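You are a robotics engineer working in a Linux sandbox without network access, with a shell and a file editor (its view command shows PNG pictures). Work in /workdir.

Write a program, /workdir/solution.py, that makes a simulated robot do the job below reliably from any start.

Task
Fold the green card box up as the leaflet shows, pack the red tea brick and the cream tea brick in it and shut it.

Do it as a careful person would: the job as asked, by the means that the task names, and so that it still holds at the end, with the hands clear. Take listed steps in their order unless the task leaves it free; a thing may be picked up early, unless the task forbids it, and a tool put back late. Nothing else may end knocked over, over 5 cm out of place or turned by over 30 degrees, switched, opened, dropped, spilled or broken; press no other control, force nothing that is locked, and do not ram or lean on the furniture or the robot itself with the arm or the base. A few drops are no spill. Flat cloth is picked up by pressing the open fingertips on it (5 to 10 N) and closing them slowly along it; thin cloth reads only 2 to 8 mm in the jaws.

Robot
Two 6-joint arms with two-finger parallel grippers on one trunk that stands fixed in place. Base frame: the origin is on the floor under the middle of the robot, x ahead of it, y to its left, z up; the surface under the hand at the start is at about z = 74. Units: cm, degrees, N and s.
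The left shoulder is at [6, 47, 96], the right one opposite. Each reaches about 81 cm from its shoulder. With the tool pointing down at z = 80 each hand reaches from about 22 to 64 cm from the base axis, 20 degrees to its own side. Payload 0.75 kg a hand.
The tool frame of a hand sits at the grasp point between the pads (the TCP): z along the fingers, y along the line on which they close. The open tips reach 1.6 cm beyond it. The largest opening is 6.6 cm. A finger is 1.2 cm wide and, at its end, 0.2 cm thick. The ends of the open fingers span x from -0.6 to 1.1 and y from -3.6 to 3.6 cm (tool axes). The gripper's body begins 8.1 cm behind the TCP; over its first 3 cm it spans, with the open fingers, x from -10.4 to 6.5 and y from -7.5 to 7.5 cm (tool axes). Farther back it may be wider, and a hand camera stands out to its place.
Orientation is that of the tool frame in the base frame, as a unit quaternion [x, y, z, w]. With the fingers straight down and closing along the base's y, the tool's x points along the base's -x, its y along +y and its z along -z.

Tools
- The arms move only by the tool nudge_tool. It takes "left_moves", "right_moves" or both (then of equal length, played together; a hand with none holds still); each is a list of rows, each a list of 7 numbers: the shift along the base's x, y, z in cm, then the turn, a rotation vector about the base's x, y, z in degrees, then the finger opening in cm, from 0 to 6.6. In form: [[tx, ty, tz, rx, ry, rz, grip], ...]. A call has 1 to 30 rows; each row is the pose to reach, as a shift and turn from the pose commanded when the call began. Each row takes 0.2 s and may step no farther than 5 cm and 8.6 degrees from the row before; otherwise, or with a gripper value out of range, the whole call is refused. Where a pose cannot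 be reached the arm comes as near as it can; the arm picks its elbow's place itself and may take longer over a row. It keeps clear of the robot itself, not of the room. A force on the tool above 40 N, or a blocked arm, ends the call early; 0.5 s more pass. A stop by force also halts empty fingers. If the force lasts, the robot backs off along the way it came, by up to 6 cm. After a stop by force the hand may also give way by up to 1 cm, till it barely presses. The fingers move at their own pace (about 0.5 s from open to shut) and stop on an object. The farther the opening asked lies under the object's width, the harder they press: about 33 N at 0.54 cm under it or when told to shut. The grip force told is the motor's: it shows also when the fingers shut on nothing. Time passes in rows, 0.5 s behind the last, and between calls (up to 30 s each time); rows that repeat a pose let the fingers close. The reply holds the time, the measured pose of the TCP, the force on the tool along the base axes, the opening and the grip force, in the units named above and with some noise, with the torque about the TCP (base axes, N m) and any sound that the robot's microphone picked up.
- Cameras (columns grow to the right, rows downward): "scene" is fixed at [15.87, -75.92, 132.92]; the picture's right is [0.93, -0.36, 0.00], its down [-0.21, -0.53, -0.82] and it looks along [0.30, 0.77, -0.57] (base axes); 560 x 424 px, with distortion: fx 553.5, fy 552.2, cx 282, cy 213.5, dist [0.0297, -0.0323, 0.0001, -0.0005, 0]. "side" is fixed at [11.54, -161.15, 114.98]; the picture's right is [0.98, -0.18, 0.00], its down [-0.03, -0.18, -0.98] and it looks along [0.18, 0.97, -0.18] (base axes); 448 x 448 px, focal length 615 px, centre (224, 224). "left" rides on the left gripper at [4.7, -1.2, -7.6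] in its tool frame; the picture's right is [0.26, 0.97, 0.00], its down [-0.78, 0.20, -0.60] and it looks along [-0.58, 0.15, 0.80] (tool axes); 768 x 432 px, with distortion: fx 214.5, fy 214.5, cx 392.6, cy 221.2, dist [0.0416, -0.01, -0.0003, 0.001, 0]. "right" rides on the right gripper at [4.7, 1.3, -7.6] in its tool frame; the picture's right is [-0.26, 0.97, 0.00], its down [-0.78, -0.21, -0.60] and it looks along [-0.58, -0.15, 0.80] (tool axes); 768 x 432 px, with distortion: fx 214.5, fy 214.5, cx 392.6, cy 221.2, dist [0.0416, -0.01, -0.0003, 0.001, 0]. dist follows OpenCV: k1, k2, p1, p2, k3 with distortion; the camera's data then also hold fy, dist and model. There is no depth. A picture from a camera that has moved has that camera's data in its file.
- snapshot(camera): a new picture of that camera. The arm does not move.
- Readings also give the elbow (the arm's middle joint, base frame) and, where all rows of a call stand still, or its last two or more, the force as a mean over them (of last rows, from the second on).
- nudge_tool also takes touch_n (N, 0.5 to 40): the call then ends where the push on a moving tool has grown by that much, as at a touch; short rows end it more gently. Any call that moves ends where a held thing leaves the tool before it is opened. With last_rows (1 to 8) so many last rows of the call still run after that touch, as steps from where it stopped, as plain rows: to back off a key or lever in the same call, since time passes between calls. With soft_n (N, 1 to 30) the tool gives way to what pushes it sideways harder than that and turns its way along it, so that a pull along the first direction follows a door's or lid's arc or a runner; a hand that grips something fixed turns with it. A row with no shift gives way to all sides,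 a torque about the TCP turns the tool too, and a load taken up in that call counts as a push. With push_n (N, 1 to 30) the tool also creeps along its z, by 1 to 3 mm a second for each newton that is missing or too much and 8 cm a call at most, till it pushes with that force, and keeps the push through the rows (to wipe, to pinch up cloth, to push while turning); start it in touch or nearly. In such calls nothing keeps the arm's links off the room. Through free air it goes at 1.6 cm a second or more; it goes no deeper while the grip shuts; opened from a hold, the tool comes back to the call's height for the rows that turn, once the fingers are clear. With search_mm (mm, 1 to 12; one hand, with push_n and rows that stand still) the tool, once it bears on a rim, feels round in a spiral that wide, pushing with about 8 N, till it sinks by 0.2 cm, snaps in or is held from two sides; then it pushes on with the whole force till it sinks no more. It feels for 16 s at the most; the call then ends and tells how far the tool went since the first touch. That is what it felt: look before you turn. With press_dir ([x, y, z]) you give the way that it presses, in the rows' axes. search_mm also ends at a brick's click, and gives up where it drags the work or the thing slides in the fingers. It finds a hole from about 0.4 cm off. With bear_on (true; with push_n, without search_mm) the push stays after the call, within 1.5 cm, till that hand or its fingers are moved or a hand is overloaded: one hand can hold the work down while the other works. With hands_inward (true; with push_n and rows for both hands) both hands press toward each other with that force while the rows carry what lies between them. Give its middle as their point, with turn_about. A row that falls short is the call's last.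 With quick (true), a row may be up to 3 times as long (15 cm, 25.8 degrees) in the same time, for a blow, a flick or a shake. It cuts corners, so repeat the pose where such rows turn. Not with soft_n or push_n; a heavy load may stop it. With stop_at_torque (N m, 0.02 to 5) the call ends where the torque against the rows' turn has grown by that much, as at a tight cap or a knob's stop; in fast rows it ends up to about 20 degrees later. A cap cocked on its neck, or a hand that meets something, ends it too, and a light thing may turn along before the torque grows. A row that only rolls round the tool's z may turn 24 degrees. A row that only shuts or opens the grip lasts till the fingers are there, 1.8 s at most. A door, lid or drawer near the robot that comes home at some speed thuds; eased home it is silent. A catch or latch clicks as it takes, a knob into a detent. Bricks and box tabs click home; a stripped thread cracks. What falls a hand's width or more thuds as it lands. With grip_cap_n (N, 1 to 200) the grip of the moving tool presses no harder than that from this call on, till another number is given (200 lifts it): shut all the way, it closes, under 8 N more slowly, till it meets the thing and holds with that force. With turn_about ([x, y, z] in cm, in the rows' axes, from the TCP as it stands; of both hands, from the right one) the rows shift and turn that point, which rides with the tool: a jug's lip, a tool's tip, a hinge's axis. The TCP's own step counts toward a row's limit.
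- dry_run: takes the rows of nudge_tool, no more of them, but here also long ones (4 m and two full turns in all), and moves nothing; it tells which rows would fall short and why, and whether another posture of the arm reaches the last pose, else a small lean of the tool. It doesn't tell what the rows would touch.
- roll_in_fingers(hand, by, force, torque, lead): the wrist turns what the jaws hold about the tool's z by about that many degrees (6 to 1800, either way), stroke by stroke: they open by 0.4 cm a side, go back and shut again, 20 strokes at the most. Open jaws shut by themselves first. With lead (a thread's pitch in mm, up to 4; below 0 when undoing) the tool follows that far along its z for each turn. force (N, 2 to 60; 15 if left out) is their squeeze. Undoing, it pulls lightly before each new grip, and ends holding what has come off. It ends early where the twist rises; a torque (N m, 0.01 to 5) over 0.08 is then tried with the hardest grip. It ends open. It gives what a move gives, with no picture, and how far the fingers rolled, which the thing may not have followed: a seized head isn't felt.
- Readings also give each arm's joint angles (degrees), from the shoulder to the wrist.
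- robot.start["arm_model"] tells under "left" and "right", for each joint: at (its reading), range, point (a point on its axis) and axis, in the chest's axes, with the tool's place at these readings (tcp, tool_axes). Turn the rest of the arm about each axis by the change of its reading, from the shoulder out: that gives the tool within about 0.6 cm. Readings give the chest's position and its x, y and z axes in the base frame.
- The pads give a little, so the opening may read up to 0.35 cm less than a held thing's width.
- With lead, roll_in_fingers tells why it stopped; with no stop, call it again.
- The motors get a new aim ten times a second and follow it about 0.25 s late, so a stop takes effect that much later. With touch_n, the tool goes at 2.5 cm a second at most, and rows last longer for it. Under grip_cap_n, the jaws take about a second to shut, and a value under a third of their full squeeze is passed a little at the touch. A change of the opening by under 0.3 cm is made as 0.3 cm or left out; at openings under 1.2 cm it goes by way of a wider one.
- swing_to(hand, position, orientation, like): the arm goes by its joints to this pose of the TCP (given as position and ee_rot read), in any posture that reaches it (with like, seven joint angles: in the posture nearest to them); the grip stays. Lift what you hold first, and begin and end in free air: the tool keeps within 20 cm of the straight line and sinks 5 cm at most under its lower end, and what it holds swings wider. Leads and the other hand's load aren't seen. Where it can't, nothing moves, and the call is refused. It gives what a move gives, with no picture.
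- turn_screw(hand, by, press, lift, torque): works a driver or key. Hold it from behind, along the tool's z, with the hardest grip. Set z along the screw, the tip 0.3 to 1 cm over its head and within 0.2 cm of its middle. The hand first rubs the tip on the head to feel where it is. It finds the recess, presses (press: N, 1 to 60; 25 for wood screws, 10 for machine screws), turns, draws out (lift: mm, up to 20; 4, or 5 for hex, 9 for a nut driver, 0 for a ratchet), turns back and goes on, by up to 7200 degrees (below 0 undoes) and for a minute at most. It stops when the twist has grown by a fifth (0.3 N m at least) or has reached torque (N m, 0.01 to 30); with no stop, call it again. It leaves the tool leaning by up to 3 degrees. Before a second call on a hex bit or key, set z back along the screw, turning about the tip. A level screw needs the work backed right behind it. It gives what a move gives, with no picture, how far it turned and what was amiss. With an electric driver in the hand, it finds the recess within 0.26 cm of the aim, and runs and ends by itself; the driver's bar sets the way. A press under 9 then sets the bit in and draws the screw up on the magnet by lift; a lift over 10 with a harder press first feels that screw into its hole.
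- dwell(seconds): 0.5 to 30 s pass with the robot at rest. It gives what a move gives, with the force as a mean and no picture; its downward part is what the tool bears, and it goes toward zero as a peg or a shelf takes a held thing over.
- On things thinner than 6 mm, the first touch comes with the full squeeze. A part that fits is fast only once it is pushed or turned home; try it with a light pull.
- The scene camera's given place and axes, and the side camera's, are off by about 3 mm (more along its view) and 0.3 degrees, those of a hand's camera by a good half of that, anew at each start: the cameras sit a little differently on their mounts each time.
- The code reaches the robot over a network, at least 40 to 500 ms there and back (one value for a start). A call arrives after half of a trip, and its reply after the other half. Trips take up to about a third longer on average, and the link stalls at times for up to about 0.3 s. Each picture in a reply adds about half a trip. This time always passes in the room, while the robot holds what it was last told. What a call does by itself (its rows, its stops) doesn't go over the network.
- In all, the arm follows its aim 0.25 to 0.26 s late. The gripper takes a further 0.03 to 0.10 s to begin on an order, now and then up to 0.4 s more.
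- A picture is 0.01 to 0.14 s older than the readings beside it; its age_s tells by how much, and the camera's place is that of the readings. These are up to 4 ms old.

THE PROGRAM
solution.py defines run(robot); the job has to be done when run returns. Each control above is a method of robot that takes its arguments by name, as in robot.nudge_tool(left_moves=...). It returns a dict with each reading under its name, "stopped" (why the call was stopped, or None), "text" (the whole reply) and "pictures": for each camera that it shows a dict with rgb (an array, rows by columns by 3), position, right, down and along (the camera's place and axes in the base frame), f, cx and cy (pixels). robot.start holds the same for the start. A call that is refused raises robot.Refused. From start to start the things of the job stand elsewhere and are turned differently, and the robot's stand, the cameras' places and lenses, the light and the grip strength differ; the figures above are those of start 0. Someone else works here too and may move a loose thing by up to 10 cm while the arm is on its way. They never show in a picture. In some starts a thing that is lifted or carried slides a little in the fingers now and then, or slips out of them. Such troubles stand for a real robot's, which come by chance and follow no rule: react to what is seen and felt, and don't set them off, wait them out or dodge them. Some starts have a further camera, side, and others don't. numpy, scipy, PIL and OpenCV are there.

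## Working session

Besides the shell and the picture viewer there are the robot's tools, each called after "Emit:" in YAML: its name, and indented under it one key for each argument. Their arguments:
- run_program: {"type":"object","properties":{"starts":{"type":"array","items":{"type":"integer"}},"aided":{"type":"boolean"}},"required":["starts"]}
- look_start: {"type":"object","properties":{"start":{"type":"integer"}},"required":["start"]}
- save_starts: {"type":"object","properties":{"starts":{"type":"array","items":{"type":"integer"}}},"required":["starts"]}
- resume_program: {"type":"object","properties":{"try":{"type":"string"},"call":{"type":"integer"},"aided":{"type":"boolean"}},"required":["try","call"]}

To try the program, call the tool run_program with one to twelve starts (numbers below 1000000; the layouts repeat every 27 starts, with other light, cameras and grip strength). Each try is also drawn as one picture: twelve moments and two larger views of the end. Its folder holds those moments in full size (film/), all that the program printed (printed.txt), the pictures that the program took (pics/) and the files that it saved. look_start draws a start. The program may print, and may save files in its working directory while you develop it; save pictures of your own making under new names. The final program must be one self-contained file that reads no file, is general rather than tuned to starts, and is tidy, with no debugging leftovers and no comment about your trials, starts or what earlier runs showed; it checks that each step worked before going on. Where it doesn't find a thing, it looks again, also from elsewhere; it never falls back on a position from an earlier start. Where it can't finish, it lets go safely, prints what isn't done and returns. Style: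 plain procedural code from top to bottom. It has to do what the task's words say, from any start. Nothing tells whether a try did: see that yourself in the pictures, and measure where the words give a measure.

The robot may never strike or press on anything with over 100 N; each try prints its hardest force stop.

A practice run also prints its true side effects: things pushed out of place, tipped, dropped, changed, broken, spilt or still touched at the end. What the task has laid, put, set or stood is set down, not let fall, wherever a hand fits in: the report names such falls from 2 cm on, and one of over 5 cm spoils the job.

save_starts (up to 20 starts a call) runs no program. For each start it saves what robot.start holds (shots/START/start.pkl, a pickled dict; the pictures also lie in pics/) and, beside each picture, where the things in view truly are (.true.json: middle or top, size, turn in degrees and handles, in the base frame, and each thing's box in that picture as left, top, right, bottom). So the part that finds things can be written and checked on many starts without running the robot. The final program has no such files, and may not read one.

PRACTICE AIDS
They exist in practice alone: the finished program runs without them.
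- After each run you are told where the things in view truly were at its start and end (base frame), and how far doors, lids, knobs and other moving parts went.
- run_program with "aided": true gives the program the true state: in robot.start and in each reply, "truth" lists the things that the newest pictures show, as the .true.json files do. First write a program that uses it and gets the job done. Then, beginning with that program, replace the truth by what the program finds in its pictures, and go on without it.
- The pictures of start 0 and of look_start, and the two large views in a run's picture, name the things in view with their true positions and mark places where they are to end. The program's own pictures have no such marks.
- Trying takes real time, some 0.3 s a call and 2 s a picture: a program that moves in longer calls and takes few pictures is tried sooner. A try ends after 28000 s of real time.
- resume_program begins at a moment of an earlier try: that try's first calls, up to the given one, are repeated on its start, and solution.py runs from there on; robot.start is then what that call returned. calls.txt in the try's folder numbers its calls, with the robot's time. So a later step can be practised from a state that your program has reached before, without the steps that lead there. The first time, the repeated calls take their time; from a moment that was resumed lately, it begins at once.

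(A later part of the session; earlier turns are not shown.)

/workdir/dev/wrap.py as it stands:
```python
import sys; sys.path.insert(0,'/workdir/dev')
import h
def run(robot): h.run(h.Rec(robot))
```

```bash
cd /workdir && cat src/10_base.py src/20_arm.py src/30_box.py
```

```text
"""Folds the green card box as the leaflet shows, packs the two tea bricks and shuts it.

Lengths are in cm, angles in degrees, forces in N.  Places on the box are given as (u, v, h):
u toward its front wall, v along that wall, h above the table.
"""
import contextlib
import functools
import itertools
import re

import cv2
import numpy as np
from scipy.ndimage import maximum_filter1d
from scipy.spatial.transform import Rotation

TABLE = 74.0
HANDS = ('left', 'right')
EX, EY, EZ = np.eye(3)
RAD = np.pi / 180

# What is known: box pose and crease angles, each arm's joint offsets, each camera's mounting error.
BOX = slice(0, 17)
OFFSET = {'left': slice(17, 23), 'right': slice(23, 29)}
MOUNT = {name: slice(29 + 6 * k, 35 + 6 * k) for k, name in enumerate(('left', 'right', 'scene', 'side'))}
X = np.zeros(53)
COV = np.zeros((53, 53))
NOW = {}
ARM = {hand: {} for hand in HANDS}
BRICKS = {}  # colour: x, y and angle of a brick that lies on the table


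class GiveUp(Exception):
    """A step that could not be done."""


class Jam(Exception):
    """A move that ended early."""


# ---------------------------------------------------------------- geometry

def unit(v):
    return np.asarray(v, float) / np.linalg.norm(v)


def turn(vector):
    return cv2.Rodrigues(np.asarray(vector, float) * RAD)[0]


def turn_of(M):
    return Rotation.from_matrix(M).as_rotvec() / RAD


def wrap(angle):
    return (angle + 180) % 360 - 180


def heading(angle):
    return np.array([np.cos(angle * RAD), np.sin(angle * RAD), 0.0])


def ray(angle):
    return heading(angle)[:2]


def axes(along, jaws):
    """Tool axes with the fingers along one direction, closing as near as can be along the other."""
    z = unit(along)
    y = unit(jaws - z * (jaws @ z))
    return np.column_stack([np.cross(y, z), y, z])


def leaning(azimuth, tilt, roll=0):
    """Fingers tilted from straight down toward an azimuth; at roll 0 the camera is on the low side."""
    return turn(EZ * azimuth) @ turn(-EY * tilt) @ np.diag([-1.0, 1, -1]) @ turn(EZ * roll)


# ---------------------------------------------------------------- the arms

UPPER_ARM, FOREARM, HAND, ELBOW_SET = 30.59, 30.0, 20.0, 11.31
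STIFFNESS = np.array([90, 310, 280, 75, 105, 23]) * RAD   # N m a degree
FRICTION = np.array([0.17, 0.75, 0.48, 0.08, 0.08, 0.25])  # degrees that a joint trails its command
JOINT_LOW = np.array([-170, -95, 20, -150, 12, -168])
JOINT_HIGH = np.array([170, 64, 160, 150, 120, 168])
WRIST_TO_TOOL = np.array([[0, 0, 1.0], [0, 1, 0], [-1, 0, 0]])


def joints(hand, p, M):
    """Joint angles for a tool pose; beyond reach they are those of the stretched arm."""
    w = p - HAND * M[:, 2] - ARM[hand]['shoulder']
    out, far = np.hypot(w[0], w[1]), min(np.linalg.norm(w), UPPER_ARM + FOREARM - 1e-3)
    waist = np.arctan2(w[1], w[0]) / RAD
    rise = np.arctan2(w[2], out) + np.arccos((UPPER_ARM ** 2 + far ** 2 - FOREARM ** 2) / (2 * UPPER_ARM * far))
    pitch = np.arctan2(w[2] - UPPER_ARM * np.sin(rise), out - UPPER_ARM * np.cos(rise)) / RAD
    shoulder = 90 - rise / RAD - ELBOW_SET
    N = (turn(EZ * waist) @ turn(-EY * pitch)).T @ M @ WRIST_TO_TOOL.T
    wrist = np.array([np.arctan2(N[1, 0], -N[2, 0]), np.arccos(np.clip(N[0, 0], -1, 1)), np.arctan2(N[0, 1], N[0, 2])])
    return np.r_[waist, shoulder, 90 - pitch - shoulder, wrist / RAD]


def chain(hand, q):
    """Tool pose, and each joint's axis and a point on it."""
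    shoulder = ARM[hand]['shoulder']
    A = turn(EZ * q[0])
    elbow = shoulder + UPPER_ARM * (A @ turn(EY * (q[1] + ELBOW_SET)))[:, 2]
    B = A @ turn(EY * (q[1] + q[2] - 90)) @ turn(EX * q[3])
    wrist = elbow + FOREARM * B[:, 0]
    M = B @ turn(EY * q[4]) @ turn(EX * q[5]) @ WRIST_TO_TOOL
    return (wrist + HAND * M[:, 2], M, np.array([EZ, A[:, 1], A[:, 1], B[:, 0], B[:, 1], M[:, 2]]),
            np.array([shoulder, shoulder, elbow, wrist, wrist, wrist]))


def margin(hand, way):
    """Degrees left to the nearest joint limit along a way through (place, axes, ...)."""
    q = np.unwrap([joints(hand, p, M) for p, M, *_ in way], period=360, axis=0)
    return min((q - JOINT_LOW).min(), (JOINT_HIGH - q).min())


def give(hand, q, force):
    """How far the joints yield when the pushing spot of the tool pushes with a force."""
    p, M, axis, point = chain(hand, q)
    return np.cross(axis, p + M @ ARM[hand]['spot'] - point) @ force / 100 / STIFFNESS


def sag(hand, q):
    _, M, _, point = chain(hand, q)
    out = (point[[2, 3]] - point[0]) @ heading(q[0])
    hand_out = out[1] + 10 * M[:, 2] @ heading(q[0])
    return np.array([0, 0.018 * out[0] + 0.015 * hand_out, 0.018 * (hand_out - out[0]), 0, 0, 0])


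def read_joints(hand):
    reply = NOW['reply']
    return joints(hand, np.array(reply[hand + '_position']), Rotation.from_quat(reply[hand + '_ee_rot']).as_matrix())


def tool(hand):
    """Where the tool truly is."""
    return chain(hand, read_joints(hand) + X[OFFSET[hand]])[:2]


def opening(hand):
    return NOW['reply'][hand + '_grip_width']


def forget_command(hand):
    """Takes up the pose where the arm stands as the one aimed at."""
    q = read_joints(hand)
    ARM[hand].update(aim=q, slack=np.zeros(6), trim=np.zeros(6), push=np.zeros(3),
                     command=chain(hand, q - sag(hand, q))[:2], unsure=np.diag([0.5] * 3 + [0.8] * 3) ** 2)


def recall_command(hand):
    """After a move through free air: corrects the copy kept of the commanded pose by where the arm came to."""
    arm = ARM[hand]
    (p, M), read = arm['command'], read_joints(hand)
    q = joints(hand, p, M)
    _, _, axis, point = chain(hand, q)
    change = np.linalg.inv(np.vstack([np.cross(axis, p - point).T * RAD, M.T @ axis.T]))
    noise = np.diag(0.25 + FRICTION * (1.3 - np.abs(arm['slack']))) ** 2
    gain = arm['unsure'] @ change.T @ np.linalg.inv(change @ arm['unsure'] @ change.T + noise)
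    step = gain @ wrap(read - q - sag(hand, read) + FRICTION * arm['slack'])
    arm['command'] = p + step[:3], M @ turn(step[3:])
    arm['unsure'] = arm['unsure'] - gain @ change @ arm['unsure'] + np.diag([0.02] * 3 + [0.04] * 3) ** 2


def command_for(hand, q, push):
    """The pose to command so that the arm, with its sag and friction, comes to q and pushes as asked."""
    arm = ARM[hand]
    load = give(hand, q, push)
    step = q - arm['aim'] + load - give(hand, q, arm['push'])
    arm['slack'] = np.clip(arm['slack'] + step / 0.06, -1, 1)
    arm['aim'], arm['push'] = q, push
    slack = np.where(arm['slack'] * load < -0.1, 0, arm['slack'])
    return chain(hand, q + load + arm['trim'] + FRICTION * slack - sag(hand, q))[:2]


def send(hand, poses, carrying=False, **options):
    """Plays a list of (place, axes, opening)."""
    arm = ARM[hand]
    while poses:
        p0, M0 = arm['command']
        rows = [[float(value) for value in (*(p - p0), *turn_of(M @ M0.T), np.clip(grip, 0, 6.6))]
                for p, M, grip in poses[:30]]
        reply = NOW['reply'] = NOW['robot'].nudge_tool(**{hand + '_moves': rows}, **options)
        NOW['clicks'] += ''.join(re.findall('heard:.*', reply['text'])).count('click')
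        p, M, arm['grip'] = poses[len(rows) - 1]
        arm['command'] = p, M
        lost = re.search(r'row (\d+).*left the tool', reply['stopped'] or '')
        if lost and not carrying:
            kept = {key: arm[key] for key in ('aim', 'slack', 'push')}
            forget_command(hand)
            arm.update(kept)
            poses = poses[min(int(lost[1]), len(poses) - 1):]
            poses = between((*arm['command'], poses[0][2]), poses[0], 4.8, 8.4) + poses[1:]
        elif reply['stopped'] or 'out of reach' in reply['text']:
            forget_command(hand)
            raise Jam(reply['stopped'] or 'out of reach')
        else:
            poses = poses[30:]


def between(a, b, pace, spin):
    """Evenly spaced (place, axes, opening) from just after a up to b."""
    rotation = turn_of(b[1] @ a[1].T)
    count = int(np.ceil(max(np.linalg.norm(b[0] - a[0]) / pace, np.linalg.norm(rotation) / spin, 1)))
    return [(a[0] + (b[0] - a[0]) * f, turn(rotation * f) @ a[1], a[2] + (b[2] - a[2]) * f)
            for f in np.arange(1, count + 1) / count]


def aimed(hand):
    """The true pose and the opening that were last aimed at."""
    return (*chain(hand, ARM[hand]['aim'] + X[OFFSET[hand]])[:2], ARM[hand]['grip'])


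def run_joints(hand, path, push=None, rest=1, **options):
    """Runs along a list of (true joint angles, opening) while the push goes over to the new one."""
    arm = ARM[hand]
    old, new = arm['push'], arm['push'] if push is None else np.asarray(push, float)
    poses = [(*arm['command'], arm['grip'])]
    for k, (q, grip) in enumerate(path):
        force = old + (new - old) * (k + 1) / len(path)
        poses += between(poses[-1], (*command_for(hand, q - X[OFFSET[hand]], force), grip), 4.8, 8.4)
    send(hand, poses[1:] + poses[-1:] * rest, **options)


def follow(hand, way, pace=1.5, spin=5.0, **options):
    """Runs in straight lines through true (place, axes, opening); None keeps the one before."""
    poses = [aimed(hand)]
    for stop in way:
        stop = [old if new is None else new for old, new in zip(poses[-1], stop)]
        lowest = min((stop[0] + stop[1] @ tip_of(side, max(stop[2], 0)))[2] for side in (1, -1))
        stop[0] = stop[0] + EZ * max(TABLE - 0.12 - lowest, 0)
        poses += between(poses[-1], stop, pace, spin)
    run_joints(hand, [(joints(hand, p, M), grip) for p, M, grip in poses[1:]], **options)


def go(hand, p=None, M=None, grip=None, **options):
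    follow(hand, [(p, M, grip)], **options)


def shift(hand, by, **options):
    go(hand, aimed(hand)[0] + by, **options)


def settle(hand, within=0.12, tries=3):
    """Corrects the command till the tool stands where it was aimed; each joint comes in again from the same side."""
    arm = ARM[hand]
    for _ in range(tries):
        goal, (p, M) = aimed(hand), tool(hand)
        error = wrap(arm['aim'] - read_joints(hand))
        if np.linalg.norm(goal[0] - p) < within and np.linalg.norm(turn_of(goal[1] @ M.T)) < 8 * within:
            return
        if np.abs(error).max() > 3:
            forget_command(hand)
            go(hand, *goal)
            continue
        arm['trim'] = np.clip(arm['trim'] + error, -2.5, 2.5)
        q, back = joints(hand, *goal[:2]), np.where(arm['slack'] < 0, 0.3, -0.3)
        run_joints(hand, [(q + back * f, goal[2]) for f in (1, 1, 0.5, 0)])


def begin(robot):
    start = robot.start
    NOW.update(robot=robot, reply=start, clicks=0, tucks=0, locked=set(), edge=(0, -np.inf), leaflet=(EX * 999, 0))
    BRICKS.clear()
    for hand in HANDS:
        ARM[hand].update(shoulder=np.array(start['chest position']) + start['arm_model'][hand]['point'][1], grip=6.6,
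                         spot=np.zeros(3))
        forget_command(hand)
    X[:] = 0
    COV[:] = np.diag(np.r_[np.full(17, 0.1), [0.7, 0.6, 0.7, 1.5, 1.0, 1.8] * 2,
                           ([0.17] * 3 + [0.18] * 3) * 2, ([0.4] * 3 + [0.3] * 3) * 2] ** 2)


# ---------------------------------------------------------------- the box

CARD = 0.27


def both_sides(half):
    return half + [(u, -v) for u, v in reversed(half)]


# name: panel it hangs on, a point of its crease, the crease's axis, its outline on the flat blank
PANELS = {
    'base': (None, None, None, both_sides([(-6.9, 7.68), (6.92, 7.68)])),
    'front': ('base', (6.92, 0), (0, -1), both_sides([(6.92, 7.7), (11.02, 7.7)])),
    'top': ('front', (11.02, 0), (0, -1), both_sides([(11.02, 7.7), (11.3, 7.7), (11.3, 7.35), (11.7, 7.35)])),
    'inner': ('top', (11.7, 0), (0, -1),
              both_sides([(11.7, 7.35), (15.75, 7.1), (15.75, 5.9), (16.05, 5.8), (16.05, 2.6), (15.75, 2.5)])),
    'back': ('base', (-6.9, 0), (0, 1), both_sides([(-11.01, 7.65), (-6.9, 7.65)])),
    'lid': ('back', (-11.01, 0), (0, 1), both_sides([(-23.8, 7.25), (-11.01, 7.25)])),
    'flap': ('lid', (-23.8, 0), (0, 1), both_sides([(-27.0, 5.55), (-23.8, 6.7)]))}
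SIGN = {'+': 1, '-': -1}
for tag, sign in SIGN.items():
    for name, parent, crease, axis, outline in (
            ('side', 'base', (0, 7.65), (sign, 0), [(-6.57, 7.65), (-6.57, 11.8), (6.57, 11.8), (6.57, 7.65)]),
            ('front ear', 'side' + tag, (6.57, 7.65), (0, -1),
             [(6.57, 8.0), (6.57, 11.6), (10.2, 11.6), (12.05, 10.55), (12.05, 8.0)]),
            ('back ear', 'side' + tag, (-6.57, 7.65), (0, 1),
             [(-11.32, 7.95), (-11.32, 10.55), (-9.3, 11.6), (-6.57, 11.6), (-6.57, 7.95)]),
            ('wing', 'lid', (-11.01, 7.2), (sign, 0),
             [(-23.0, 7.2), (-21.75, 10.55), (-15.1, 10.55), (-13.8, 9.9), (-12.7, 9.1), (-11.9, 8.27), (-11.45, 7.2)])):
        PANELS[name + tag] = (parent, (crease[0], sign * crease[1]), axis, [(u, sign * v) for u, v in outline][::sign])
NAMES = list(PANELS)
ANGLE = {name: 2 + k for k, name in enumerate(NAMES) if k}
SLOTS = [[(6.27, sign * 2.4), (6.67, sign * 2.4), (6.67, sign * 6.0), (6.27, sign * 6.0)][::sign] for sign in (1, -1)]


def panel_frames(state):
    """For each panel the turn and shift that take (u, v, 0) of the flat blank to its place."""
    turns, shifts = [turn(EZ * state[2])], [np.array([state[0], state[1], TABLE + CARD / 2])]
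    for name in NAMES[1:]:
        parent, crease, axis, _ = PANELS[name]
        k, crease = NAMES.index(parent), np.array([*crease, 0.0])
        fold = turn(np.array([*axis, 0.0]) * state[ANGLE[name]])
        shifts.append(shifts[k] + turns[k] @ (crease - fold @ crease))
        turns.append(turns[k] @ fold)
    return np.array(turns), np.array(shifts)


def state_with(angles):
    state = X.copy()
    for crease in angles:
        state[ANGLE[crease]] = angles[crease]
    return state


def on_panel(name, spot, angles=()):
    """A spot of the flat blank where it would be with some creases at other angles, and its panel's axes."""
    turns, shifts = panel_frames(state_with(angles))
    k = NAMES.index(name)
    return turns[k] @ [*spot, 0] + shifts[k], turns[k]


def at(u, v, h):
    """A place given from the middle of the box's base."""
    return np.array([X[0], X[1], TABLE]) + toward(u, v, h)


def toward(u, v, h):
    return turn(EZ * X[2]) @ np.array([u, v, h], float)


def inside(outline, points):
    a = np.array(outline)
    b = np.roll(a, -1, 0)
    x, y = points[:, :1], points[:, 1:2]
    rise = np.where(b[:, 1] == a[:, 1], 1e-9, b[:, 1] - a[:, 1])
    crossed = ((a[:, 1] > y) != (b[:, 1] > y)) & (x < a[:, 0] + (y - a[:, 1]) * (b[:, 0] - a[:, 0]) / rise)
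    return crossed.sum(1) % 2 == 1


def hangs_on(name, other):
    return name is not None and (name == other or hangs_on(PANELS[name][0], other))


def borders(name):
    """The straight pieces of a panel's outline: their starts, their runs, and which of them are creases."""
    outlines = [np.array(outline) for outline in [PANELS[name][3]] + (SLOTS if name == 'base' else [])]
    starts = np.vstack(outlines)
    runs = np.vstack([np.roll(outline, -1, 0) - outline for outline in outlines])
    beyond = starts + runs / 2 + 0.08 * runs[:, ::-1] * [-1, 1] / np.linalg.norm(runs, axis=1, keepdims=True)
    joined = [PANELS[other][3] for other in NAMES if PANELS[other][0] == name or PANELS[name][0] == other]
    return starts, runs, np.any([inside(outline, beyond) for outline in joined], axis=0)


def edge_points(step=0.45):
    """Points along all outlines, on both faces of the card: their panel, their place on it, the outline's direction."""
    rows = []
    for k, (starts, runs, _) in enumerate(BORDERS):
        for start, run in zip(starts, runs):
            count = int(np.linalg.norm(run) / step)
            rows += [[k, *(start + run * (n + 0.5) / count), face * CARD / 2, *unit(run), 0]
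                     for n in range(count) for face in (1, -1)]
    rows = np.array(rows)
    return rows[:, 0].astype(int), rows[:, 1:4], rows[:, 4:]


def outline_points(state):
    turns, shifts = panel_frames(state)
    return np.einsum('nij,nj->ni', turns[EDGE_PANEL], EDGE_POINT) + shifts[EDGE_PANEL]


def cast(frames, eye, rays):
    """How far rays from an eye go till they meet the card, and whether they meet green there: cut edges are brown."""
    far, green = np.full(len(rays), np.inf), np.zeros(len(rays), bool)
    for own, shift, (starts, runs, creases) in zip(*frames, BORDERS):
        origin, d = (eye - shift) @ own, rays @ own + 1e-9
        w = starts - origin[:2]
        det = d[:, :1] * runs[:, 1] - d[:, 1:2] * runs[:, 0]
        t, f = (w[:, 0] * runs[:, 1] - w[:, 1] * runs[:, 0]) / det, (w[:, 0] * d[:, 1:2] - w[:, 1] * d[:, :1]) / det
        crosses = (f >= 0) & (f < 1) & (t > 0)
        face = (np.sign(origin[2]) * CARD / 2 - origin[2]) / d[:, 2:]
        on_face = (face > 0) & ((crosses & (t > face)).sum(1, keepdims=True) % 2 == 1)
        hits = np.hstack([np.where(crosses & (np.abs(origin[2] + t * d[:, 2:]) <= CARD / 2), t, np.inf),
                          np.where(on_face, face, np.inf)])
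        nearer = hits.min(1) < far
        far[nearer], green[nearer] = hits.min(1)[nearer], np.r_[creases, True][hits[nearer].argmin(1)]
    return far, green


BORDERS = [borders(name) for name in NAMES]
EDGE_PANEL, EDGE_POINT, EDGE_RUN = edge_points()
MOVED_BY = np.array([[hangs_on(name, other) for other in NAMES[1:]] for name in NAMES])
```

```bash
cd /workdir && cp dev/wrap.py solution.py && rm -rf dev/src_v6 && cp -r src dev/src_v6 && nproc && free -g | head -2 && df -h /workdir | tail -1
```

```text
2
               total        used        free      shared  buff/cache   available
Mem:               3           0           3           0           0           3
/dev/vda        252G  6.2G   76G   8% /
```

Emit:
run_program:
  starts: [54,56,58,59,61,62,63,64,67,68]
  aided: true

```text
start 54: the program ran to its end; ended at 1553 s after 717 calls; force stops 0; side effects: none; picture: runs/080_start54/film.png
truly, at the start (base frame, cm): green card box middle [45.2, 8.4, 74.1], turned 165.0 degrees; tea brick middle [38.1, -31.0, 74.8], turned -2.0 degrees; green card box inside top [45.1, 8.3, 74.3], turned 165.0 degrees; tea brick middle [57.0, -30.6, 74.8], turned 46.0 degrees; green card box right side middle [35.8, 11.0, 74.1], turned to 0.0 degrees (shut 90.0, open 0.0); green card box right back ear middle [33.5, 2.4, 74.1], turned to 0.0 degrees (shut 90.0, open 0.0); green card box right front ear middle [38.3, 19.8, 74.1], turned to -0.0 degrees (shut 90.0, open 0.0); green card box lid flap middle [38.5, -16.1, 74.1], turned to 0.0 degrees (shut 90.0, open 0.0); green card box back wall middle [42.8, -0.2, 74.1], turned to -0.0 degrees (shut 90.0, open 0.0); green card box front wall middle [47.6, 17.1, 74.1], turned to -0.0 degrees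 (shut 90.0, open 0.0); green card box wall top middle [48.2, 19.4, 74.1], turned to -0.0 degrees (shut 90.0, open 0.0); green card box right lid wing middle [32.1, -6.3, 74.1], turned to 0.0 degrees (shut 90.0, open 0.0); green card box inner wall middle [48.8, 21.7, 74.1], turned to 0.0 degrees (shut 90.0, open 0.0); green card box left lid wing middle [48.9, -10.9, 74.1], turned to 0.0 degrees (shut 90.0, open 0.0); green card box lid middle [40.6, -8.4, 74.1], turned to 0.0 degrees (shut 90.0, open 0.0); green card box left side middle [54.6, 5.8, 74.1], turned to 0.0 degrees (shut 90.0, open 0.0)
truly, at the end (base frame, cm): green card box middle [44.3, 6.0, 74.1], turned 20.0 degrees; tea brick middle [43.4, 9.6, 75.1], turned 18.0 degrees; green card box inside top [44.2, 6.2, 74.3], turned 20.0 degrees; tea brick middle [44.4, 4.0, 75.1], turned -160.0 degrees; green card box left back ear middle [37.0, 10.4, 76.2], turned to 89.3 degrees (shut 90.0, open 0.0); green card box back wall middle [41.9, 12.6, 76.2], turned to 86.8 degrees (shut 90.0, open 0.0); green card box right back ear middle [47.0, 14.0, 76.2], turned to 89.3 degrees (shut 90.0, open 0.0); green card box lid middle [44.0, 6.7, 78.3], turned to 92.3 degrees (shut 90.0, open 0.0); green card box left lid wing middle [37.4, 4.0, 76.8], turned to 93.1 degrees (shut 90.0, open 0.0); green card box left side middle [37.0, 3.4, 76.2], turned to 89.6 degrees (shut 90.0, open 0.0); green card box right lid wing middle [50.8, 8.8, 76.8], turned to 93.3 degrees (shut 90.0, open 0.0); green card box right side middle [51.5, 8.6, 76.2], turned to 89.6 degrees (shut 90.0, open 0.0); green card box left front ear middle [41.7, -1.9, 76.2], turned to 89.5 degrees (shut 90.0, open 0.0); green card box wall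 top middle [46.5, -0.2, 78.3], turned to 82.2 degrees (shut 90.0, open 0.0); green card box lid flap middle [46.2, 0.6, 76.8], turned to 86.9 degrees (shut 90.0, open 0.0); green card box inner wall middle [46.4, 0.2, 76.3], turned to 96.7 degrees (shut 90.0, open 0.0)
truly, parts that move: green card box right side turns from 90 (shut) to 0 (open) degrees: 0 at the start, 0 to 139 on the way, 89.6 at the end; green card box right back ear turns from 90 (shut) to 0 (open) degrees: 0 at the start, -9.9 to 147 on the way, 89.3 at the end; green card box right front ear turns from 90 (shut) to 0 (open) degrees: -0 at the start, -9.9 to 146.4 on the way, 89.5 at the end; green card box lid flap turns from 90 (shut) to 0 (open) degrees: 0 at the start, 0 to 127.2 on the way, 86.9 at the end; green card box back wall turns from 90 (shut) to 0 (open) degrees: -0 at the start, -1.1 to 90.8 on the way, 86.8 at the end; green card box front wall turns from 90 (shut) to 0 (open) degrees: -0 at the start, -2.5 to 91.3 on the way, 89.3 at the end; green card box wall top turns from 90 (shut) to 0 (open) degrees: -0 at the start, -0.2 to 105 on the way, 82.2 at the end; green card box right lid wing turns from 90 (shut) to 0 (open) degrees: 0 at the start, 0 to 156.6 on the way, 93.3 at the end

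start 56: the program ran to its end; ended at 1420 s after 688 calls; force stops 0; side effects: none; picture: runs/080_start56/film.png
truly, at the start (base frame, cm): green card box middle [48.4, 7.5, 74.1], turned 147.0 degrees; tea brick middle [39.5, -33.4, 74.8], turned 170.0 degrees; green card box inside top [48.3, 7.3, 74.3], turned 147.0 degrees; tea brick middle [60.9, -26.8, 74.8], turned -7.0 degrees; green card box right back ear middle [35.4, 5.4, 74.1], turned to 0.0 degrees (shut 90.0, open 0.0); green card box lid flap middle [34.4, -13.8, 74.1], turned to 0.0 degrees (shut 90.0, open 0.0); green card box right lid wing middle [31.4, -2.5, 74.1], turned to 0.0 degrees (shut 90.0, open 0.0); green card box right side middle [40.3, 12.8, 74.1], turned to 0.0 degrees (shut 90.0, open 0.0); green card box back wall middle [43.5, 0.0, 74.1], turned to -0.0 degrees (shut 90.0, open 0.0); green card box left lid wing middle [46.0, -12.1, 74.1], turned to 0.0 degrees (shut 90.0, open 0.0); green card box lid middle [38.8, -7.1, 74.1], turned to 0.0 degrees (shut 90.0, open 0.0); green card box right front ear middle [45.3, 20.4, 74.1], turned to -0.0 degrees (shut 90.0, open 0.0); green card box left back ear middle [51.6, -5.3, 74.1], turned to 0.0 degrees (shut 90.0, open 0.0); green card box front wall middle [53.3, 15.0, 74.1], turned to -0.0 degrees (shut 90.0, open 0.0); green card box left side middle [56.5, 2.1, 74.1], turned to 0.0 degrees (shut 90.0, open 0.0); green card box wall top middle [54.7, 17.0, 74.1], turned to -0.0 degrees (shut 90.0, open 0.0)
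truly, at the end (base frame, cm): green card box middle [43.2, 7.0, 74.1], turned 20.0 degrees; tea brick middle [41.7, 10.7, 75.1], turned -161.0 degrees; green card box inside top [43.2, 7.2, 74.3], turned 20.0 degrees; tea brick middle [44.0, 5.3, 75.1], turned 19.0 degrees; green card box left back ear middle [36.0, 11.4, 76.2], turned to 89.3 degrees (shut 90.0, open 0.0); green card box back wall middle [40.8, 13.6, 76.2], turned to 87.1 degrees (shut 90.0, open 0.0); green card box right back ear middle [46.0, 15.0, 76.2], turned to 89.3 degrees (shut 90.0, open 0.0); green card box lid middle [43.0, 7.7, 78.0], turned to 94.9 degrees (shut 90.0, open 0.0); green card box left lid wing middle [36.4, 5.1, 76.5], turned to 93.2 degrees (shut 90.0, open 0.0); green card box left side middle [36.0, 4.4, 76.2], turned to 89.6 degrees (shut 90.0, open 0.0); green card box right lid wing middle [49.7, 9.9, 76.5], turned to 94.0 degrees (shut 90.0, open 0.0); green card box right side middle [50.4, 9.6, 76.2], turned to 89.6 degrees (shut 90.0, open 0.0); green card box left front ear middle [40.7, -0.9, 76.2], turned to 89.5 degrees (shut 90.0, open 0.0); green card box wall top middle [45.5, 0.8, 78.3], turned to 82.5 degrees (shut 90.0, open 0.0); green card box lid flap middle [45.2, 1.6, 76.2], turned to 84.6 degrees (shut 90.0, open 0.0); green card box inner wall middle [45.3, 1.2, 76.3], turned to 96.4 degrees (shut 90.0, open 0.0)
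truly, parts that move: green card box right back ear turns from 90 (shut) to 0 (open) degrees: 0 at the start, -6.6 to 146.7 on the way, 89.3 at the end; green card box lid flap turns from 90 (shut) to 0 (open) degrees: 0 at the start, 0 to 123.7 on the way, 84.6 at the end; green card box right lid wing turns from 90 (shut) to 0 (open) degrees: 0 at the start, 0 to 159 on the way, 94 at the end; green card box right side turns from 90 (shut) to 0 (open) degrees: 0 at the start, 0 to 137.5 on the way, 89.6 at the end; green card box back wall turns from 90 (shut) to 0 (open) degrees: -0 at the start, -0.5 to 90.7 on the way, 87.1 at the end; green card box left lid wing turns from 90 (shut) to 0 (open) degrees: 0 at the start, 0 to 157.5 on the way, 93.2 at the end; green card box lid turns from 90 (shut) to 0 (open) degrees: 0 at the start, -0.2 to 94.9 on the way, 94.9 at the end; green card box right front ear turns from 90 (shut) to 0 (open) degrees: -0 at the start, -6.6 to 146.3 on the way, 89.5 at the end

start 58: the program ran to its end; ended at 1858 s after 865 calls; force stops 0; side effects: none; picture: runs/080_start58/film.png
truly, at the start (base frame, cm): green card box middle [49.0, 1.4, 74.1], turned -12.0 degrees; tea brick middle [44.4, -22.8, 74.8], turned 104.0 degrees; green card box inside top [49.0, 1.6, 74.3], turned -12.0 degrees; tea brick middle [56.5, -30.9, 74.8], turned -5.0 degrees; green card box left side middle [39.5, 3.5, 74.1], turned to 0.0 degrees (shut 90.0, open 0.0); green card box left back ear middle [41.5, 12.2, 74.1], turned to 0.0 degrees (shut 90.0, open 0.0); green card box left front ear middle [37.6, -5.4, 74.1], turned to -0.0 degrees (shut 90.0, open 0.0); green card box inner wall middle [46.1, -12.0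, 74.1], turned to 0.0 degrees (shut 90.0, open 0.0); green card box left lid wing middle [44.3, 20.6, 74.1], turned to 0.0 degrees (shut 90.0, open 0.0); green card box wall top middle [46.6, -9.7, 74.1], turned to -0.0 degrees (shut 90.0, open 0.0); green card box back wall middle [50.9, 10.2, 74.1], turned to -0.0 degrees (shut 90.0, open 0.0); green card box front wall middle [47.1, -7.3, 74.1], turned to -0.0 degrees (shut 90.0, open 0.0); green card box right front ear middle [56.5, -9.6, 74.1], turned to -0.0 degrees (shut 90.0, open 0.0); green card box lid middle [52.7, 18.4, 74.1], turned to 0.0 degrees (shut 90.0, open 0.0); green card box right side middle [58.5, -0.7, 74.1], turned to 0.0 degrees (shut 90.0, open 0.0); green card box right back ear middle [60.4, 8.0, 74.1], turned to 0.0 degrees (shut 90.0, open 0.0)
truly, at the end (base frame, cm): green card box middle [43.5, 7.1, 74.1], turned 19.0 degrees; tea brick middle [41.9, 10.7, 75.1], turned -161.0 degrees; green card box inside top [43.4, 7.3, 74.3], turned 19.0 degrees; tea brick middle [44.1, 5.3, 75.1], turned -161.0 degrees; green card box left back ear middle [36.3, 11.6, 76.2], turned to 89.3 degrees (shut 90.0, open 0.0); green card box back wall middle [41.2, 13.7, 76.2], turned to 86.9 degrees (shut 90.0, open 0.0); green card box right back ear middle [46.4, 15.1, 76.2], turned to 89.3 degrees (shut 90.0, open 0.0); green card box lid middle [43.2, 7.8, 78.3], turned to 92.8 degrees (shut 90.0, open 0.0); green card box left lid wing middle [36.6, 5.2, 76.8], turned to 93.0 degrees (shut 90.0, open 0.0); green card box left side middle [36.2, 4.6, 76.2], turned to 89.6 degrees (shut 90.0, open 0.0); green card box right lid wing middle [50.1, 9.9, 76.8], turned to 92.3 degrees (shut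 90.0, open 0.0); green card box right side middle [50.7, 9.6, 76.2], turned to 89.6 degrees (shut 90.0, open 0.0); green card box left front ear middle [40.8, -0.8, 76.2], turned to 89.5 degrees (shut 90.0, open 0.0); green card box wall top middle [45.6, 0.9, 78.3], turned to 82.2 degrees (shut 90.0, open 0.0); green card box lid flap middle [45.4, 1.6, 76.7], turned to 86.5 degrees (shut 90.0, open 0.0); green card box inner wall middle [45.5, 1.2, 76.3], turned to 96.7 degrees (shut 90.0, open 0.0)
truly, parts that move: green card box left side turns from 90 (shut) to 0 (open) degrees: 0 at the start, 0 to 140 on the way, 89.6 at the end; green card box left back ear turns from 90 (shut) to 0 (open) degrees: 0 at the start, -12 to 146.4 on the way, 89.3 at the end; green card box left front ear turns from 90 (shut) to 0 (open) degrees: -0 at the start, -12 to 141.8 on the way, 89.5 at the end; green card box inner wall turns from 90 (shut) to 0 (open) degrees: 0 at the start, 0 to 100.9 on the way, 96.7 at the end; green card box left lid wing turns from 90 (shut) to 0 (open) degrees: 0 at the start, 0 to 156.8 on the way, 93 at the end; green card box wall top turns from 90 (shut) to 0 (open) degrees: -0 at the start, -0.2 to 111 on the way, 82.2 at the end; green card box back wall turns from 90 (shut) to 0 (open) degrees: -0 at the start, -0.4 to 90.7 on the way, 86.9 at the end; green card box front wall turns from 90 (shut) to 0 (open) degrees: -0 at the start, -1.6 to 90.7 on the way, 89.3 at the end

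start 59: the program ran to its end; ended at 1420 s after 703 calls; force stops 0; side effects: none; picture: runs/080_start59/film.png
truly, at the start (base frame, cm): green card box middle [46.3, 6.6, 74.1], turned 148.0 degrees; tea brick middle [40.4, -23.4, 74.8], turned -140.0 degrees; green card box inside top [46.2, 6.4, 74.3], turned 148.0 degrees; tea brick middle [64.1, -20.6, 74.8], turned -9.0 degrees; green card box right side middle [38.1, 11.7, 74.1], turned to 0.0 degrees (shut 90.0, open 0.0); green card box right front ear middle [43.0, 19.5, 74.1], turned to -0.0 degrees (shut 90.0, open 0.0); green card box front wall middle [51.1, 14.2, 74.1], turned to -0.0 degrees (shut 90.0, open 0.0); green card box right back ear middle [33.4, 4.2, 74.1], turned to 0.0 degrees (shut 90.0, open 0.0); green card box wall top middle [52.4, 16.2, 74.1], turned to -0.0 degrees (shut 90.0, open 0.0); green card box inner wall middle [53.6, 18.2, 74.1], turned to 0.0 degrees (shut 90.0, open 0.0); green card box back wall middle [41.6, -1.0, 74.1], turned to -0.0 degrees (shut 90.0, open 0.0); green card box left side middle [54.6, 1.4, 74.1], turned to 0.0 degrees (shut 90.0, open 0.0); green card box right lid wing middle [29.6, -3.8, 74.1], turned to 0.0 degrees (shut 90.0, open 0.0); green card box left front ear middle [59.4, 9.2, 74.1], turned to -0.0 degrees (shut 90.0, open 0.0); green card box lid middle [37.1, -8.2, 74.1], turned to 0.0 degrees (shut 90.0, open 0.0); green card box left back ear middle [49.8, -6.1, 74.1], turned to 0.0 degrees (shut 90.0, open 0.0)
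truly, at the end (base frame, cm): green card box middle [43.5, 5.6, 74.1], turned 19.0 degrees; tea brick middle [42.7, 9.5, 75.1], turned -161.0 degrees; green card box inside top [43.5, 5.8, 74.3], turned 19.0 degrees; tea brick middle [43.7, 4.0, 75.1], turned 16.0 degrees; green card box left back ear middle [36.4, 10.2, 76.2], turned to 89.3 degrees (shut 90.0, open 0.0); green card box back wall middle [41.3, 12.3, 76.2], turned to 86.9 degrees (shut 90.0, open 0.0); green card box right back ear middle [46.5, 13.6, 76.2], turned to 89.3 degrees (shut 90.0, open 0.0); green card box lid middle [43.3, 6.3, 78.3], turned to 93.0 degrees (shut 90.0, open 0.0); green card box left lid wing middle [36.7, 3.8, 76.7], turned to 95.6 degrees (shut 90.0, open 0.0); green card box left side middle [36.3, 3.2, 76.2], turned to 89.6 degrees (shut 90.0, open 0.0); green card box right lid wing middle [50.1, 8.3, 76.7], turned to 92.4 degrees (shut 90.0, open 0.0); green card box right side middle [50.8, 8.1, 76.2], turned to 89.6 degrees (shut 90.0, open 0.0); green card box left front ear middle [40.8, -2.2, 76.2], turned to 89.5 degrees (shut 90.0, open 0.0); green card box wall top middle [45.6, -0.6, 78.3], turned to 82.5 degrees (shut 90.0, open 0.0); green card box lid flap middle [45.4, 0.2, 76.6], turned to 86.3 degrees (shut 90.0, open 0.0); green card box inner wall middle [45.5, -0.3, 76.3], turned to 96.4 degrees (shut 90.0, open 0.0)
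truly, parts that move: green card box right side turns from 90 (shut) to 0 (open) degrees: 0 at the start, 0 to 138.8 on the way, 89.6 at the end; green card box right front ear turns from 90 (shut) to 0 (open) degrees: -0 at the start, -9.5 to 142.1 on the way, 89.5 at the end; green card box front wall turns from 90 (shut) to 0 (open) degrees: -0 at the start, -3 to 90.8 on the way, 89.3 at the end; green card box right back ear turns from 90 (shut) to 0 (open) degrees: 0 at the start, -9.5 to 146 on the way, 89.3 at the end; green card box wall top turns from 90 (shut) to 0 (open) degrees: -0 at the start, -0.3 to 105.3 on the way, 82.5 at the end; green card box inner wall turns from 90 (shut) to 0 (open) degrees: 0 at the start, 0 to 100.9 on the way, 96.4 at the end; green card box back wall turns from 90 (shut) to 0 (open) degrees: -0 at the start, -1 to 90.7 on the way, 86.9 at the end; green card box left side turns from 90 (shut) to 0 (open) degrees: 0 at the start, 0 to 138.5 on the way, 89.6 at the end

start 61: the program ran to its end; ended at 275 s after 102 calls; force stops 0; side effects: none; picture: runs/080_start61/film.png
truly, at the start (base frame, cm): green card box middle [32.4, 14.6, 74.1], turned 57.0 degrees; tea brick middle [57.6, -12.3, 74.8], turned -172.0 degrees; green card box inside top [32.3, 14.7, 74.3], turned 57.0 degrees; tea brick middle [55.6, -0.6, 74.8], turned -158.0 degrees; green card box right side middle [37.8, 22.8, 74.1], turned to 0.0 degrees (shut 90.0, open 0.0); green card box right front ear middle [45.4, 17.7, 74.1], turned to -0.0 degrees (shut 90.0, open 0.0); green card box front wall middle [40.0, 9.7, 74.1], turned to -0.0 degrees (shut 90.0, open 0.0); green card box right back ear middle [30.3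, 27.6, 74.1], turned to 0.0 degrees (shut 90.0, open 0.0); green card box wall top middle [42.0, 8.4, 74.1], turned to -0.0 degrees (shut 90.0, open 0.0); green card box back wall middle [24.9, 19.5, 74.1], turned to -0.0 degrees (shut 90.0, open 0.0); green card box inner wall middle [43.9, 7.1, 74.1], turned to 0.0 degrees (shut 90.0, open 0.0); green card box left side middle [27.1, 6.5, 74.1], turned to 0.0 degrees (shut 90.0, open 0.0); green card box left front ear middle [34.8, 1.5, 74.1], turned to -0.0 degrees (shut 90.0, open 0.0); green card box left back ear middle [19.7, 11.4, 74.1], turned to 0.0 degrees (shut 90.0, open 0.0); green card box right lid wing middle [22.4, 31.6, 74.1], turned to 0.0 degrees (shut 90.0, open 0.0); green card box lid middle [17.9, 24.2, 74.1], turned to 0.0 degrees (shut 90.0, open 0.0)
truly, at the end (base frame, cm): green card box middle [32.4, 14.6, 74.1], turned 57.0 degrees; tea brick middle [62.2, -23.8, 74.8], turned -153.0 degrees; green card box inside top [32.3, 14.7, 74.3], turned 57.0 degrees; tea brick middle [50.8, -0.9, 74.8], turned -161.0 degrees; green card box right back ear middle [30.3, 27.6, 74.1], turned to 0.0 degrees (shut 90.0, open 0.0); green card box right lid wing middle [22.4, 31.6, 74.1], turned to 0.0 degrees (shut 90.0, open 0.0); green card box right side middle [37.8, 22.8, 74.1], turned to 0.0 degrees (shut 90.0, open 0.0); green card box back wall middle [24.9, 19.5, 74.1], turned to -0.0 degrees (shut 90.0, open 0.0); green card box lid middle [17.9, 24.2, 74.1], turned to 0.0 degrees (shut 90.0, open 0.0); green card box lid flap middle [11.2, 28.5, 74.1], turned to 0.0 degrees (shut 90.0, open 0.0); green card box right front ear middle [45.4, 17.7, 74.1], turned to -0.0 degrees (shut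 90.0, open 0.0); green card box left lid wing middle [12.9, 17.0, 74.1], turned to 0.0 degrees (shut 90.0, open 0.0); green card box left back ear middle [19.7, 11.4, 74.1], turned to 0.0 degrees (shut 90.0, open 0.0); green card box front wall middle [40.0, 9.7, 74.1], turned to -0.0 degrees (shut 90.0, open 0.0); green card box left side middle [27.1, 6.5, 74.1], turned to 0.0 degrees (shut 90.0, open 0.0); green card box wall top middle [42.0, 8.4, 74.1], turned to -0.0 degrees (shut 90.0, open 0.0)
truly, parts that move: green card box right side turns from 90 (shut) to 0 (open) degrees: 0 at the start, 0 to 0 on the way, 0 at the end; green card box right front ear turns from 90 (shut) to 0 (open) degrees: -0 at the start, -0 to -0 on the way, -0 at the end; green card box front wall turns from 90 (shut) to 0 (open) degrees: -0 at the start, -0 to -0 on the way, -0 at the end; green card box right back ear turns from 90 (shut) to 0 (open) degrees: 0 at the start, 0 to 0 on the way, 0 at the end; green card box wall top turns from 90 (shut) to 0 (open) degrees: -0 at the start, -0 to -0 on the way, -0 at the end; green card box back wall turns from 90 (shut) to 0 (open) degrees: -0 at the start, -0 to -0 on the way, -0 at the end; green card box inner wall turns from 90 (shut) to 0 (open) degrees: 0 at the start, 0 to 0 on the way, 0 at the end; green card box left side turns from 90 (shut) to 0 (open) degrees: 0 at the start, 0 to 0 on the way, 0 at the end
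Stopped: the cream brick is in the way. Not done: make room, fold the sides up, fold the ears in, make the front wall, fold the wings and the flap, raise the back wall, pack the red brick, pack the cream brick, shut the lid.

start 62: the program ran to its end; ended at 1751 s after 855 calls; force stops 0; side effects: none; picture: runs/080_start62/film.png
truly, at the start (base frame, cm): green card box middle [32.1, 11.5, 74.1], turned 32.0 degrees; tea brick middle [59.2, -11.7, 74.8], turned -24.0 degrees; green card box inside top [32.0, 11.6, 74.3], turned 32.0 degrees; tea brick middle [51.6, 6.2, 74.8], turned -110.0 degrees; green card box right back ear middle [35.5, 24.2, 74.1], turned to 0.0 degrees (shut 90.0, open 0.0); green card box right side middle [40.3, 16.7, 74.1], turned to 0.0 degrees (shut 90.0, open 0.0); green card box right lid wing middle [30.0, 31.1, 74.1], turned to 0.0 degrees (shut 90.0, open 0.0); green card box back wall middle [27.3, 19.1, 74.1], turned to -0.0 degrees (shut 90.0, open 0.0); green card box lid middle [22.8, 26.3, 74.1], turned to 0.0 degrees (shut 90.0, open 0.0); green card box right front ear middle [45.1, 8.9, 74.1], turned to -0.0 degrees (shut 90.0, open 0.0); box leaflet middle [61.8, 39.9, 87.3], turned -41.0 degrees; green card box lid flap middle [18.5, 33.0, 74.1], turned to 0.0 degrees (shut 90.0, open 0.0); green card box front wall middle [36.8, 3.9, 74.1], turned to -0.0 degrees (shut 90.0, open 0.0); green card box left back ear middle [19.1, 13.9, 74.1], turned to 0.0 degrees (shut 90.0, open 0.0); green card box left lid wing middle [15.3, 21.8, 74.1], turned to 0.0 degrees (shut 90.0, open 0.0); green card box wall top middle [38.1, 1.9, 74.1], turned to -0.0 degrees (shut 90.0, open 0.0)
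truly, at the end (base frame, cm): green card box middle [43.8, 6.6, 74.1], turned 20.0 degrees; tea brick middle [42.4, 10.3, 75.1], turned 17.0 degrees; green card box inside top [43.8, 6.8, 74.3], turned 20.0 degrees; tea brick middle [43.9, 4.7, 75.1], turned 20.0 degrees; green card box left back ear middle [36.6, 11.1, 76.2], turned to 89.3 degrees (shut 90.0, open 0.0); green card box back wall middle [41.5, 13.3, 76.2], turned to 87.0 degrees (shut 90.0, open 0.0); green card box right back ear middle [46.6, 14.6, 76.2], turned to 89.3 degrees (shut 90.0, open 0.0); green card box lid middle [43.6, 7.3, 78.2], turned to 93.6 degrees (shut 90.0, open 0.0); green card box left lid wing middle [37.0, 4.7, 76.7], turned to 94.4 degrees (shut 90.0, open 0.0); box leaflet middle [61.8, 39.9, 87.3], turned -41.0 degrees; green card box left side middle [36.6, 4.1, 76.2], turned to 89.6 degrees (shut 90.0, open 0.0); green card box right lid wing middle [50.4, 9.5, 76.7], turned to 91.9 degrees (shut 90.0, open 0.0); green card box right side middle [51.0, 9.2, 76.2], turned to 89.6 degrees (shut 90.0, open 0.0); green card box left front ear middle [41.2, -1.3, 76.2], turned to 89.5 degrees (shut 90.0, open 0.0); green card box wall top middle [46.0, 0.4, 78.3], turned to 82.3 degrees (shut 90.0, open 0.0); green card box lid flap middle [45.7, 1.2, 76.5], turned to 85.8 degrees (shut 90.0, open 0.0)
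truly, parts that move: green card box right back ear turns from 90 (shut) to 0 (open) degrees: 0 at the start, -6.8 to 146.9 on the way, 89.3 at the end; green card box right side turns from 90 (shut) to 0 (open) degrees: 0 at the start, 0 to 137.6 on the way, 89.6 at the end; green card box right lid wing turns from 90 (shut) to 0 (open) degrees: 0 at the start, 0 to 155.2 on the way, 91.9 at the end; green card box back wall turns from 90 (shut) to 0 (open) degrees: -0 at the start, -0.8 to 90.7 on the way, 87 at the end; green card box lid turns from 90 (shut) to 0 (open) degrees: 0 at the start, -0.3 to 94.2 on the way, 93.6 at the end; green card box right front ear turns from 90 (shut) to 0 (open) degrees: -0 at the start, -6.8 to 142.5 on the way, 89.5 at the end; green card box lid flap turns from 90 (shut) to 0 (open) degrees: 0 at the start, 0 to 126.9 on the way, 85.8 at the end; green card box front wall turns from 90 (shut) to 0 (open) degrees: -0 at the start, -2.4 to 90.8 on the way, 89.3 at the end

start 63: the program ran to its end; ended at 1475 s after 784 calls; force stops 1, the hardest at 40 N; side effects: none; picture: runs/080_start63/film.png
truly, at the start (base frame, cm): green card box middle [48.8, -1.7, 74.1], turned 16.0 degrees; tea brick middle [33.7, -26.9, 74.8], turned -141.0 degrees; green card box inside top [48.7, -1.6, 74.3], turned 16.0 degrees; tea brick middle [56.2, -23.4, 74.8], turned -65.0 degrees; green card box left front ear middle [41.9, -13.2, 74.1], turned to -0.0 degrees (shut 90.0, open 0.0); green card box left side middle [39.4, -4.4, 74.1], turned to 0.0 degrees (shut 90.0, open 0.0); green card box inner wall middle [52.5, -15.0, 74.1], turned to 0.0 degrees (shut 90.0, open 0.0); green card box wall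 top middle [51.9, -12.7, 74.1], turned to -0.0 degrees (shut 90.0, open 0.0); green card box front wall middle [51.2, -10.4, 74.1], turned to -0.0 degrees (shut 90.0, open 0.0); green card box left back ear middle [37.1, 4.2, 74.1], turned to 0.0 degrees (shut 90.0, open 0.0); green card box left lid wing middle [35.6, 12.9, 74.1], turned to 0.0 degrees (shut 90.0, open 0.0); green card box back wall middle [46.4, 6.9, 74.1], turned to -0.0 degrees (shut 90.0, open 0.0); green card box lid middle [44.1, 15.0, 74.1], turned to 0.0 degrees (shut 90.0, open 0.0); green card box right front ear middle [60.6, -7.9, 74.1], turned to -0.0 degrees (shut 90.0, open 0.0); green card box lid flap middle [41.9, 22.7, 74.1], turned to 0.0 degrees (shut 90.0, open 0.0); green card box right side middle [58.1, 0.9, 74.1], turned to 0.0 degrees (shut 90.0, open 0.0)
truly, at the end (base frame, cm): green card box middle [43.3, 6.1, 74.1], turned 19.0 degrees; tea brick middle [41.9, 9.8, 75.1], turned 16.0 degrees; green card box inside top [43.3, 6.3, 74.3], turned 19.0 degrees; tea brick middle [43.9, 4.4, 75.1], turned 21.0 degrees; green card box left back ear middle [36.1, 10.6, 76.2], turned to 89.6 degrees (shut 90.0, open 0.0); green card box back wall middle [41.0, 12.7, 76.2], turned to 87.2 degrees (shut 90.0, open 0.0); green card box right back ear middle [46.2, 14.1, 76.2], turned to 89.6 degrees (shut 90.0, open 0.0); green card box lid middle [43.1, 6.8, 77.9], turned to 95.8 degrees (shut 90.0, open 0.0); green card box left lid wing middle [36.4, 4.3, 76.4], turned to 93.4 degrees (shut 90.0, open 0.0); green card box left side middle [36.1, 3.6, 76.2], turned to 89.7 degrees (shut 90.0, open 0.0); green card box right lid wing middle [49.9, 9.0, 76.4], turned to 91.4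 degrees (shut 90.0, open 0.0); green card box right side middle [50.5, 8.6, 76.2], turned to 89.7 degrees (shut 90.0, open 0.0); green card box left front ear middle [40.7, -1.8, 76.2], turned to 89.5 degrees (shut 90.0, open 0.0); green card box wall top middle [45.5, -0.1, 78.3], turned to 81.9 degrees (shut 90.0, open 0.0); green card box lid flap middle [45.2, 0.7, 76.0], turned to 83.7 degrees (shut 90.0, open 0.0); green card box inner wall middle [45.4, 0.2, 76.3], turned to 97.0 degrees (shut 90.0, open 0.0)
truly, parts that move: green card box left front ear turns from 90 (shut) to 0 (open) degrees: -0 at the start, -7.9 to 144.6 on the way, 89.5 at the end; green card box left side turns from 90 (shut) to 0 (open) degrees: 0 at the start, 0 to 138.1 on the way, 89.7 at the end; green card box inner wall turns from 90 (shut) to 0 (open) degrees: 0 at the start, 0 to 103.2 on the way, 97 at the end; green card box wall top turns from 90 (shut) to 0 (open) degrees: -0 at the start, -0.2 to 104.9 on the way, 81.9 at the end; green card box front wall turns from 90 (shut) to 0 (open) degrees: -0 at the start, -2.5 to 90.9 on the way, 89.3 at the end; green card box left back ear turns from 90 (shut) to 0 (open) degrees: 0 at the start, -7.9 to 146.5 on the way, 89.6 at the end; green card box left lid wing turns from 90 (shut) to 0 (open) degrees: 0 at the start, 0 to 157.9 on the way, 93.4 at the end; green card box back wall turns from 90 (shut) to 0 (open) degrees: -0 at the start, -0.7 to 90.7 on the way, 87.2 at the end

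start 64: the program ran to its end; ended at 1112 s after 681 calls; force stops 0; side effects: none; picture: runs/080_start64/film.png
truly, at the start (base frame, cm): green card box middle [34.4, 5.6, 74.1], turned 5.0 degrees; tea brick middle [59.4, -21.7, 74.8], turned -167.0 degrees; green card box inside top [34.4, 5.8, 74.3], turned 5.0 degrees; tea brick middle [37.1, -27.0, 74.8], turned 93.0 degrees; green card box right back ear middle [43.3, 15.3, 74.1], turned to 0.0 degrees (shut 90.0, open 0.0); green card box right side middle [44.1, 6.4, 74.1], turned to 0.0 degrees (shut 90.0, open 0.0); green card box back wall middle [33.7, 14.6, 74.1], turned to -0.0 degrees (shut 90.0, open 0.0); green card box right lid wing middle [41.7, 24.0, 74.1], turned to 0.0 degrees (shut 90.0, open 0.0); green card box right front ear middle [44.8, -2.7, 74.1], turned to -0.0 degrees (shut 90.0, open 0.0); green card box lid middle [33.0, 23.0, 74.1], turned to -0.0 degrees (shut 90.0, open 0.0); green card box front wall middle [35.2, -3.3, 74.1], turned to -0.0 degrees (shut 90.0, open 0.0); green card box left back ear middle [24.0, 13.7, 74.1], turned to 0.0 degrees (shut 90.0, open 0.0); green card box left side middle [24.7, 4.8, 74.1], turned to -0.0 degrees (shut 90.0, open 0.0); green card box wall top middle [35.4, -5.7, 74.1], turned to -0.0 degrees (shut 90.0, open 0.0); green card box inner wall middle [35.6, -8.1, 74.1], turned to 0.0 degrees (shut 90.0, open 0.0); green card box left lid wing middle [24.3, 22.5, 74.1], turned to 0.0 degrees (shut 90.0, open 0.0)
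truly, at the end (base frame, cm): green card box middle [43.2, 4.9, 74.2], turned 43.0 degrees; tea brick middle [59.4, -21.7, 74.8], turned -167.0 degrees; green card box inside top [43.1, 5.1, 74.3], turned 43.0 degrees; tea brick middle [37.1, -27.0, 74.8], turned 93.0 degrees; green card box right lid wing middle [37.0, 23.3, 75.5], turned to 64.9 degrees (shut 90.0, open 0.0); green card box lid flap middle [25.9, 23.6, 74.2], turned to 0.1 degrees (shut 90.0, open 0.0); green card box lid middle [31.4, 17.7, 74.1], turned to 0.0 degrees (shut 90.0, open 0.0); green card box right back ear middle [42.6, 13.5, 76.2], turned to 87.1 degrees (shut 90.0, open 0.0); green card box left lid wing middle [24.8, 12.0, 74.2], turned to 0.1 degrees (shut 90.0, open 0.0); green card box back wall middle [37.1, 11.5, 74.2], turned to -0.1 degrees (shut 90.0, open 0.0); green card box left back ear middle [34.7, 6.2, 76.2], turned to 86.6 degrees (shut 90.0, open 0.0); green card box right side middle [48.9, 10.2, 76.2], turned to 88.6 degrees (shut 90.0, open 0.0); green card box left front ear middle [43.9, -3.4, 76.3], turned to 89.5 degrees (shut 90.0, open 0.0); green card box left side middle [37.6, -0.3, 76.2], turned to 88.6 degrees (shut 90.0, open 0.0); green card box wall top middle [47.7, 0.1, 78.3], turned to 80.7 degrees (shut 90.0, open 0.0); green card box right front ear middle [51.5, 3.6, 76.3], turned to 89.5 degrees (shut 90.0, open 0.0)
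truly, parts that move: green card box right back ear turns from 90 (shut) to 0 (open) degrees: 0 at the start, -0.1 to 146.9 on the way, 87.1 at the end; green card box right side turns from 90 (shut) to 0 (open) degrees: 0 at the start, 0 to 131.1 on the way, 88.6 at the end; green card box back wall turns from 90 (shut) to 0 (open) degrees: -0 at the start, -1.4 to 2.6 on the way, -0.1 at the end; green card box right lid wing turns from 90 (shut) to 0 (open) degrees: 0 at the start, 0 to 128.7 on the way, 64.9 at the end; green card box right front ear turns from 90 (shut) to 0 (open) degrees: -0 at the start, -0.5 to 144.7 on the way, 89.5 at the end; green card box lid turns from 90 (shut) to 0 (open) degrees: -0 at the start, -0.8 to 2 on the way, 0 at the end; green card box front wall turns from 90 (shut) to 0 (open) degrees: -0 at the start, -2.1 to 91.1 on the way, 89.3 at the end; green card box left back ear turns from 90 (shut) to 0 (open) degrees: 0 at the start, -8.9 to 146.2 on the way, 86.6 at the end
Stopped: the wing+ is not up. Not done: fold the wings and the flap, raise the back wall, pack the red brick, pack the cream brick, shut the lid.

start 67: the program ran to its end; ended at 1472 s after 736 calls; force stops 0; side effects: none; picture: runs/080_start67/film.png
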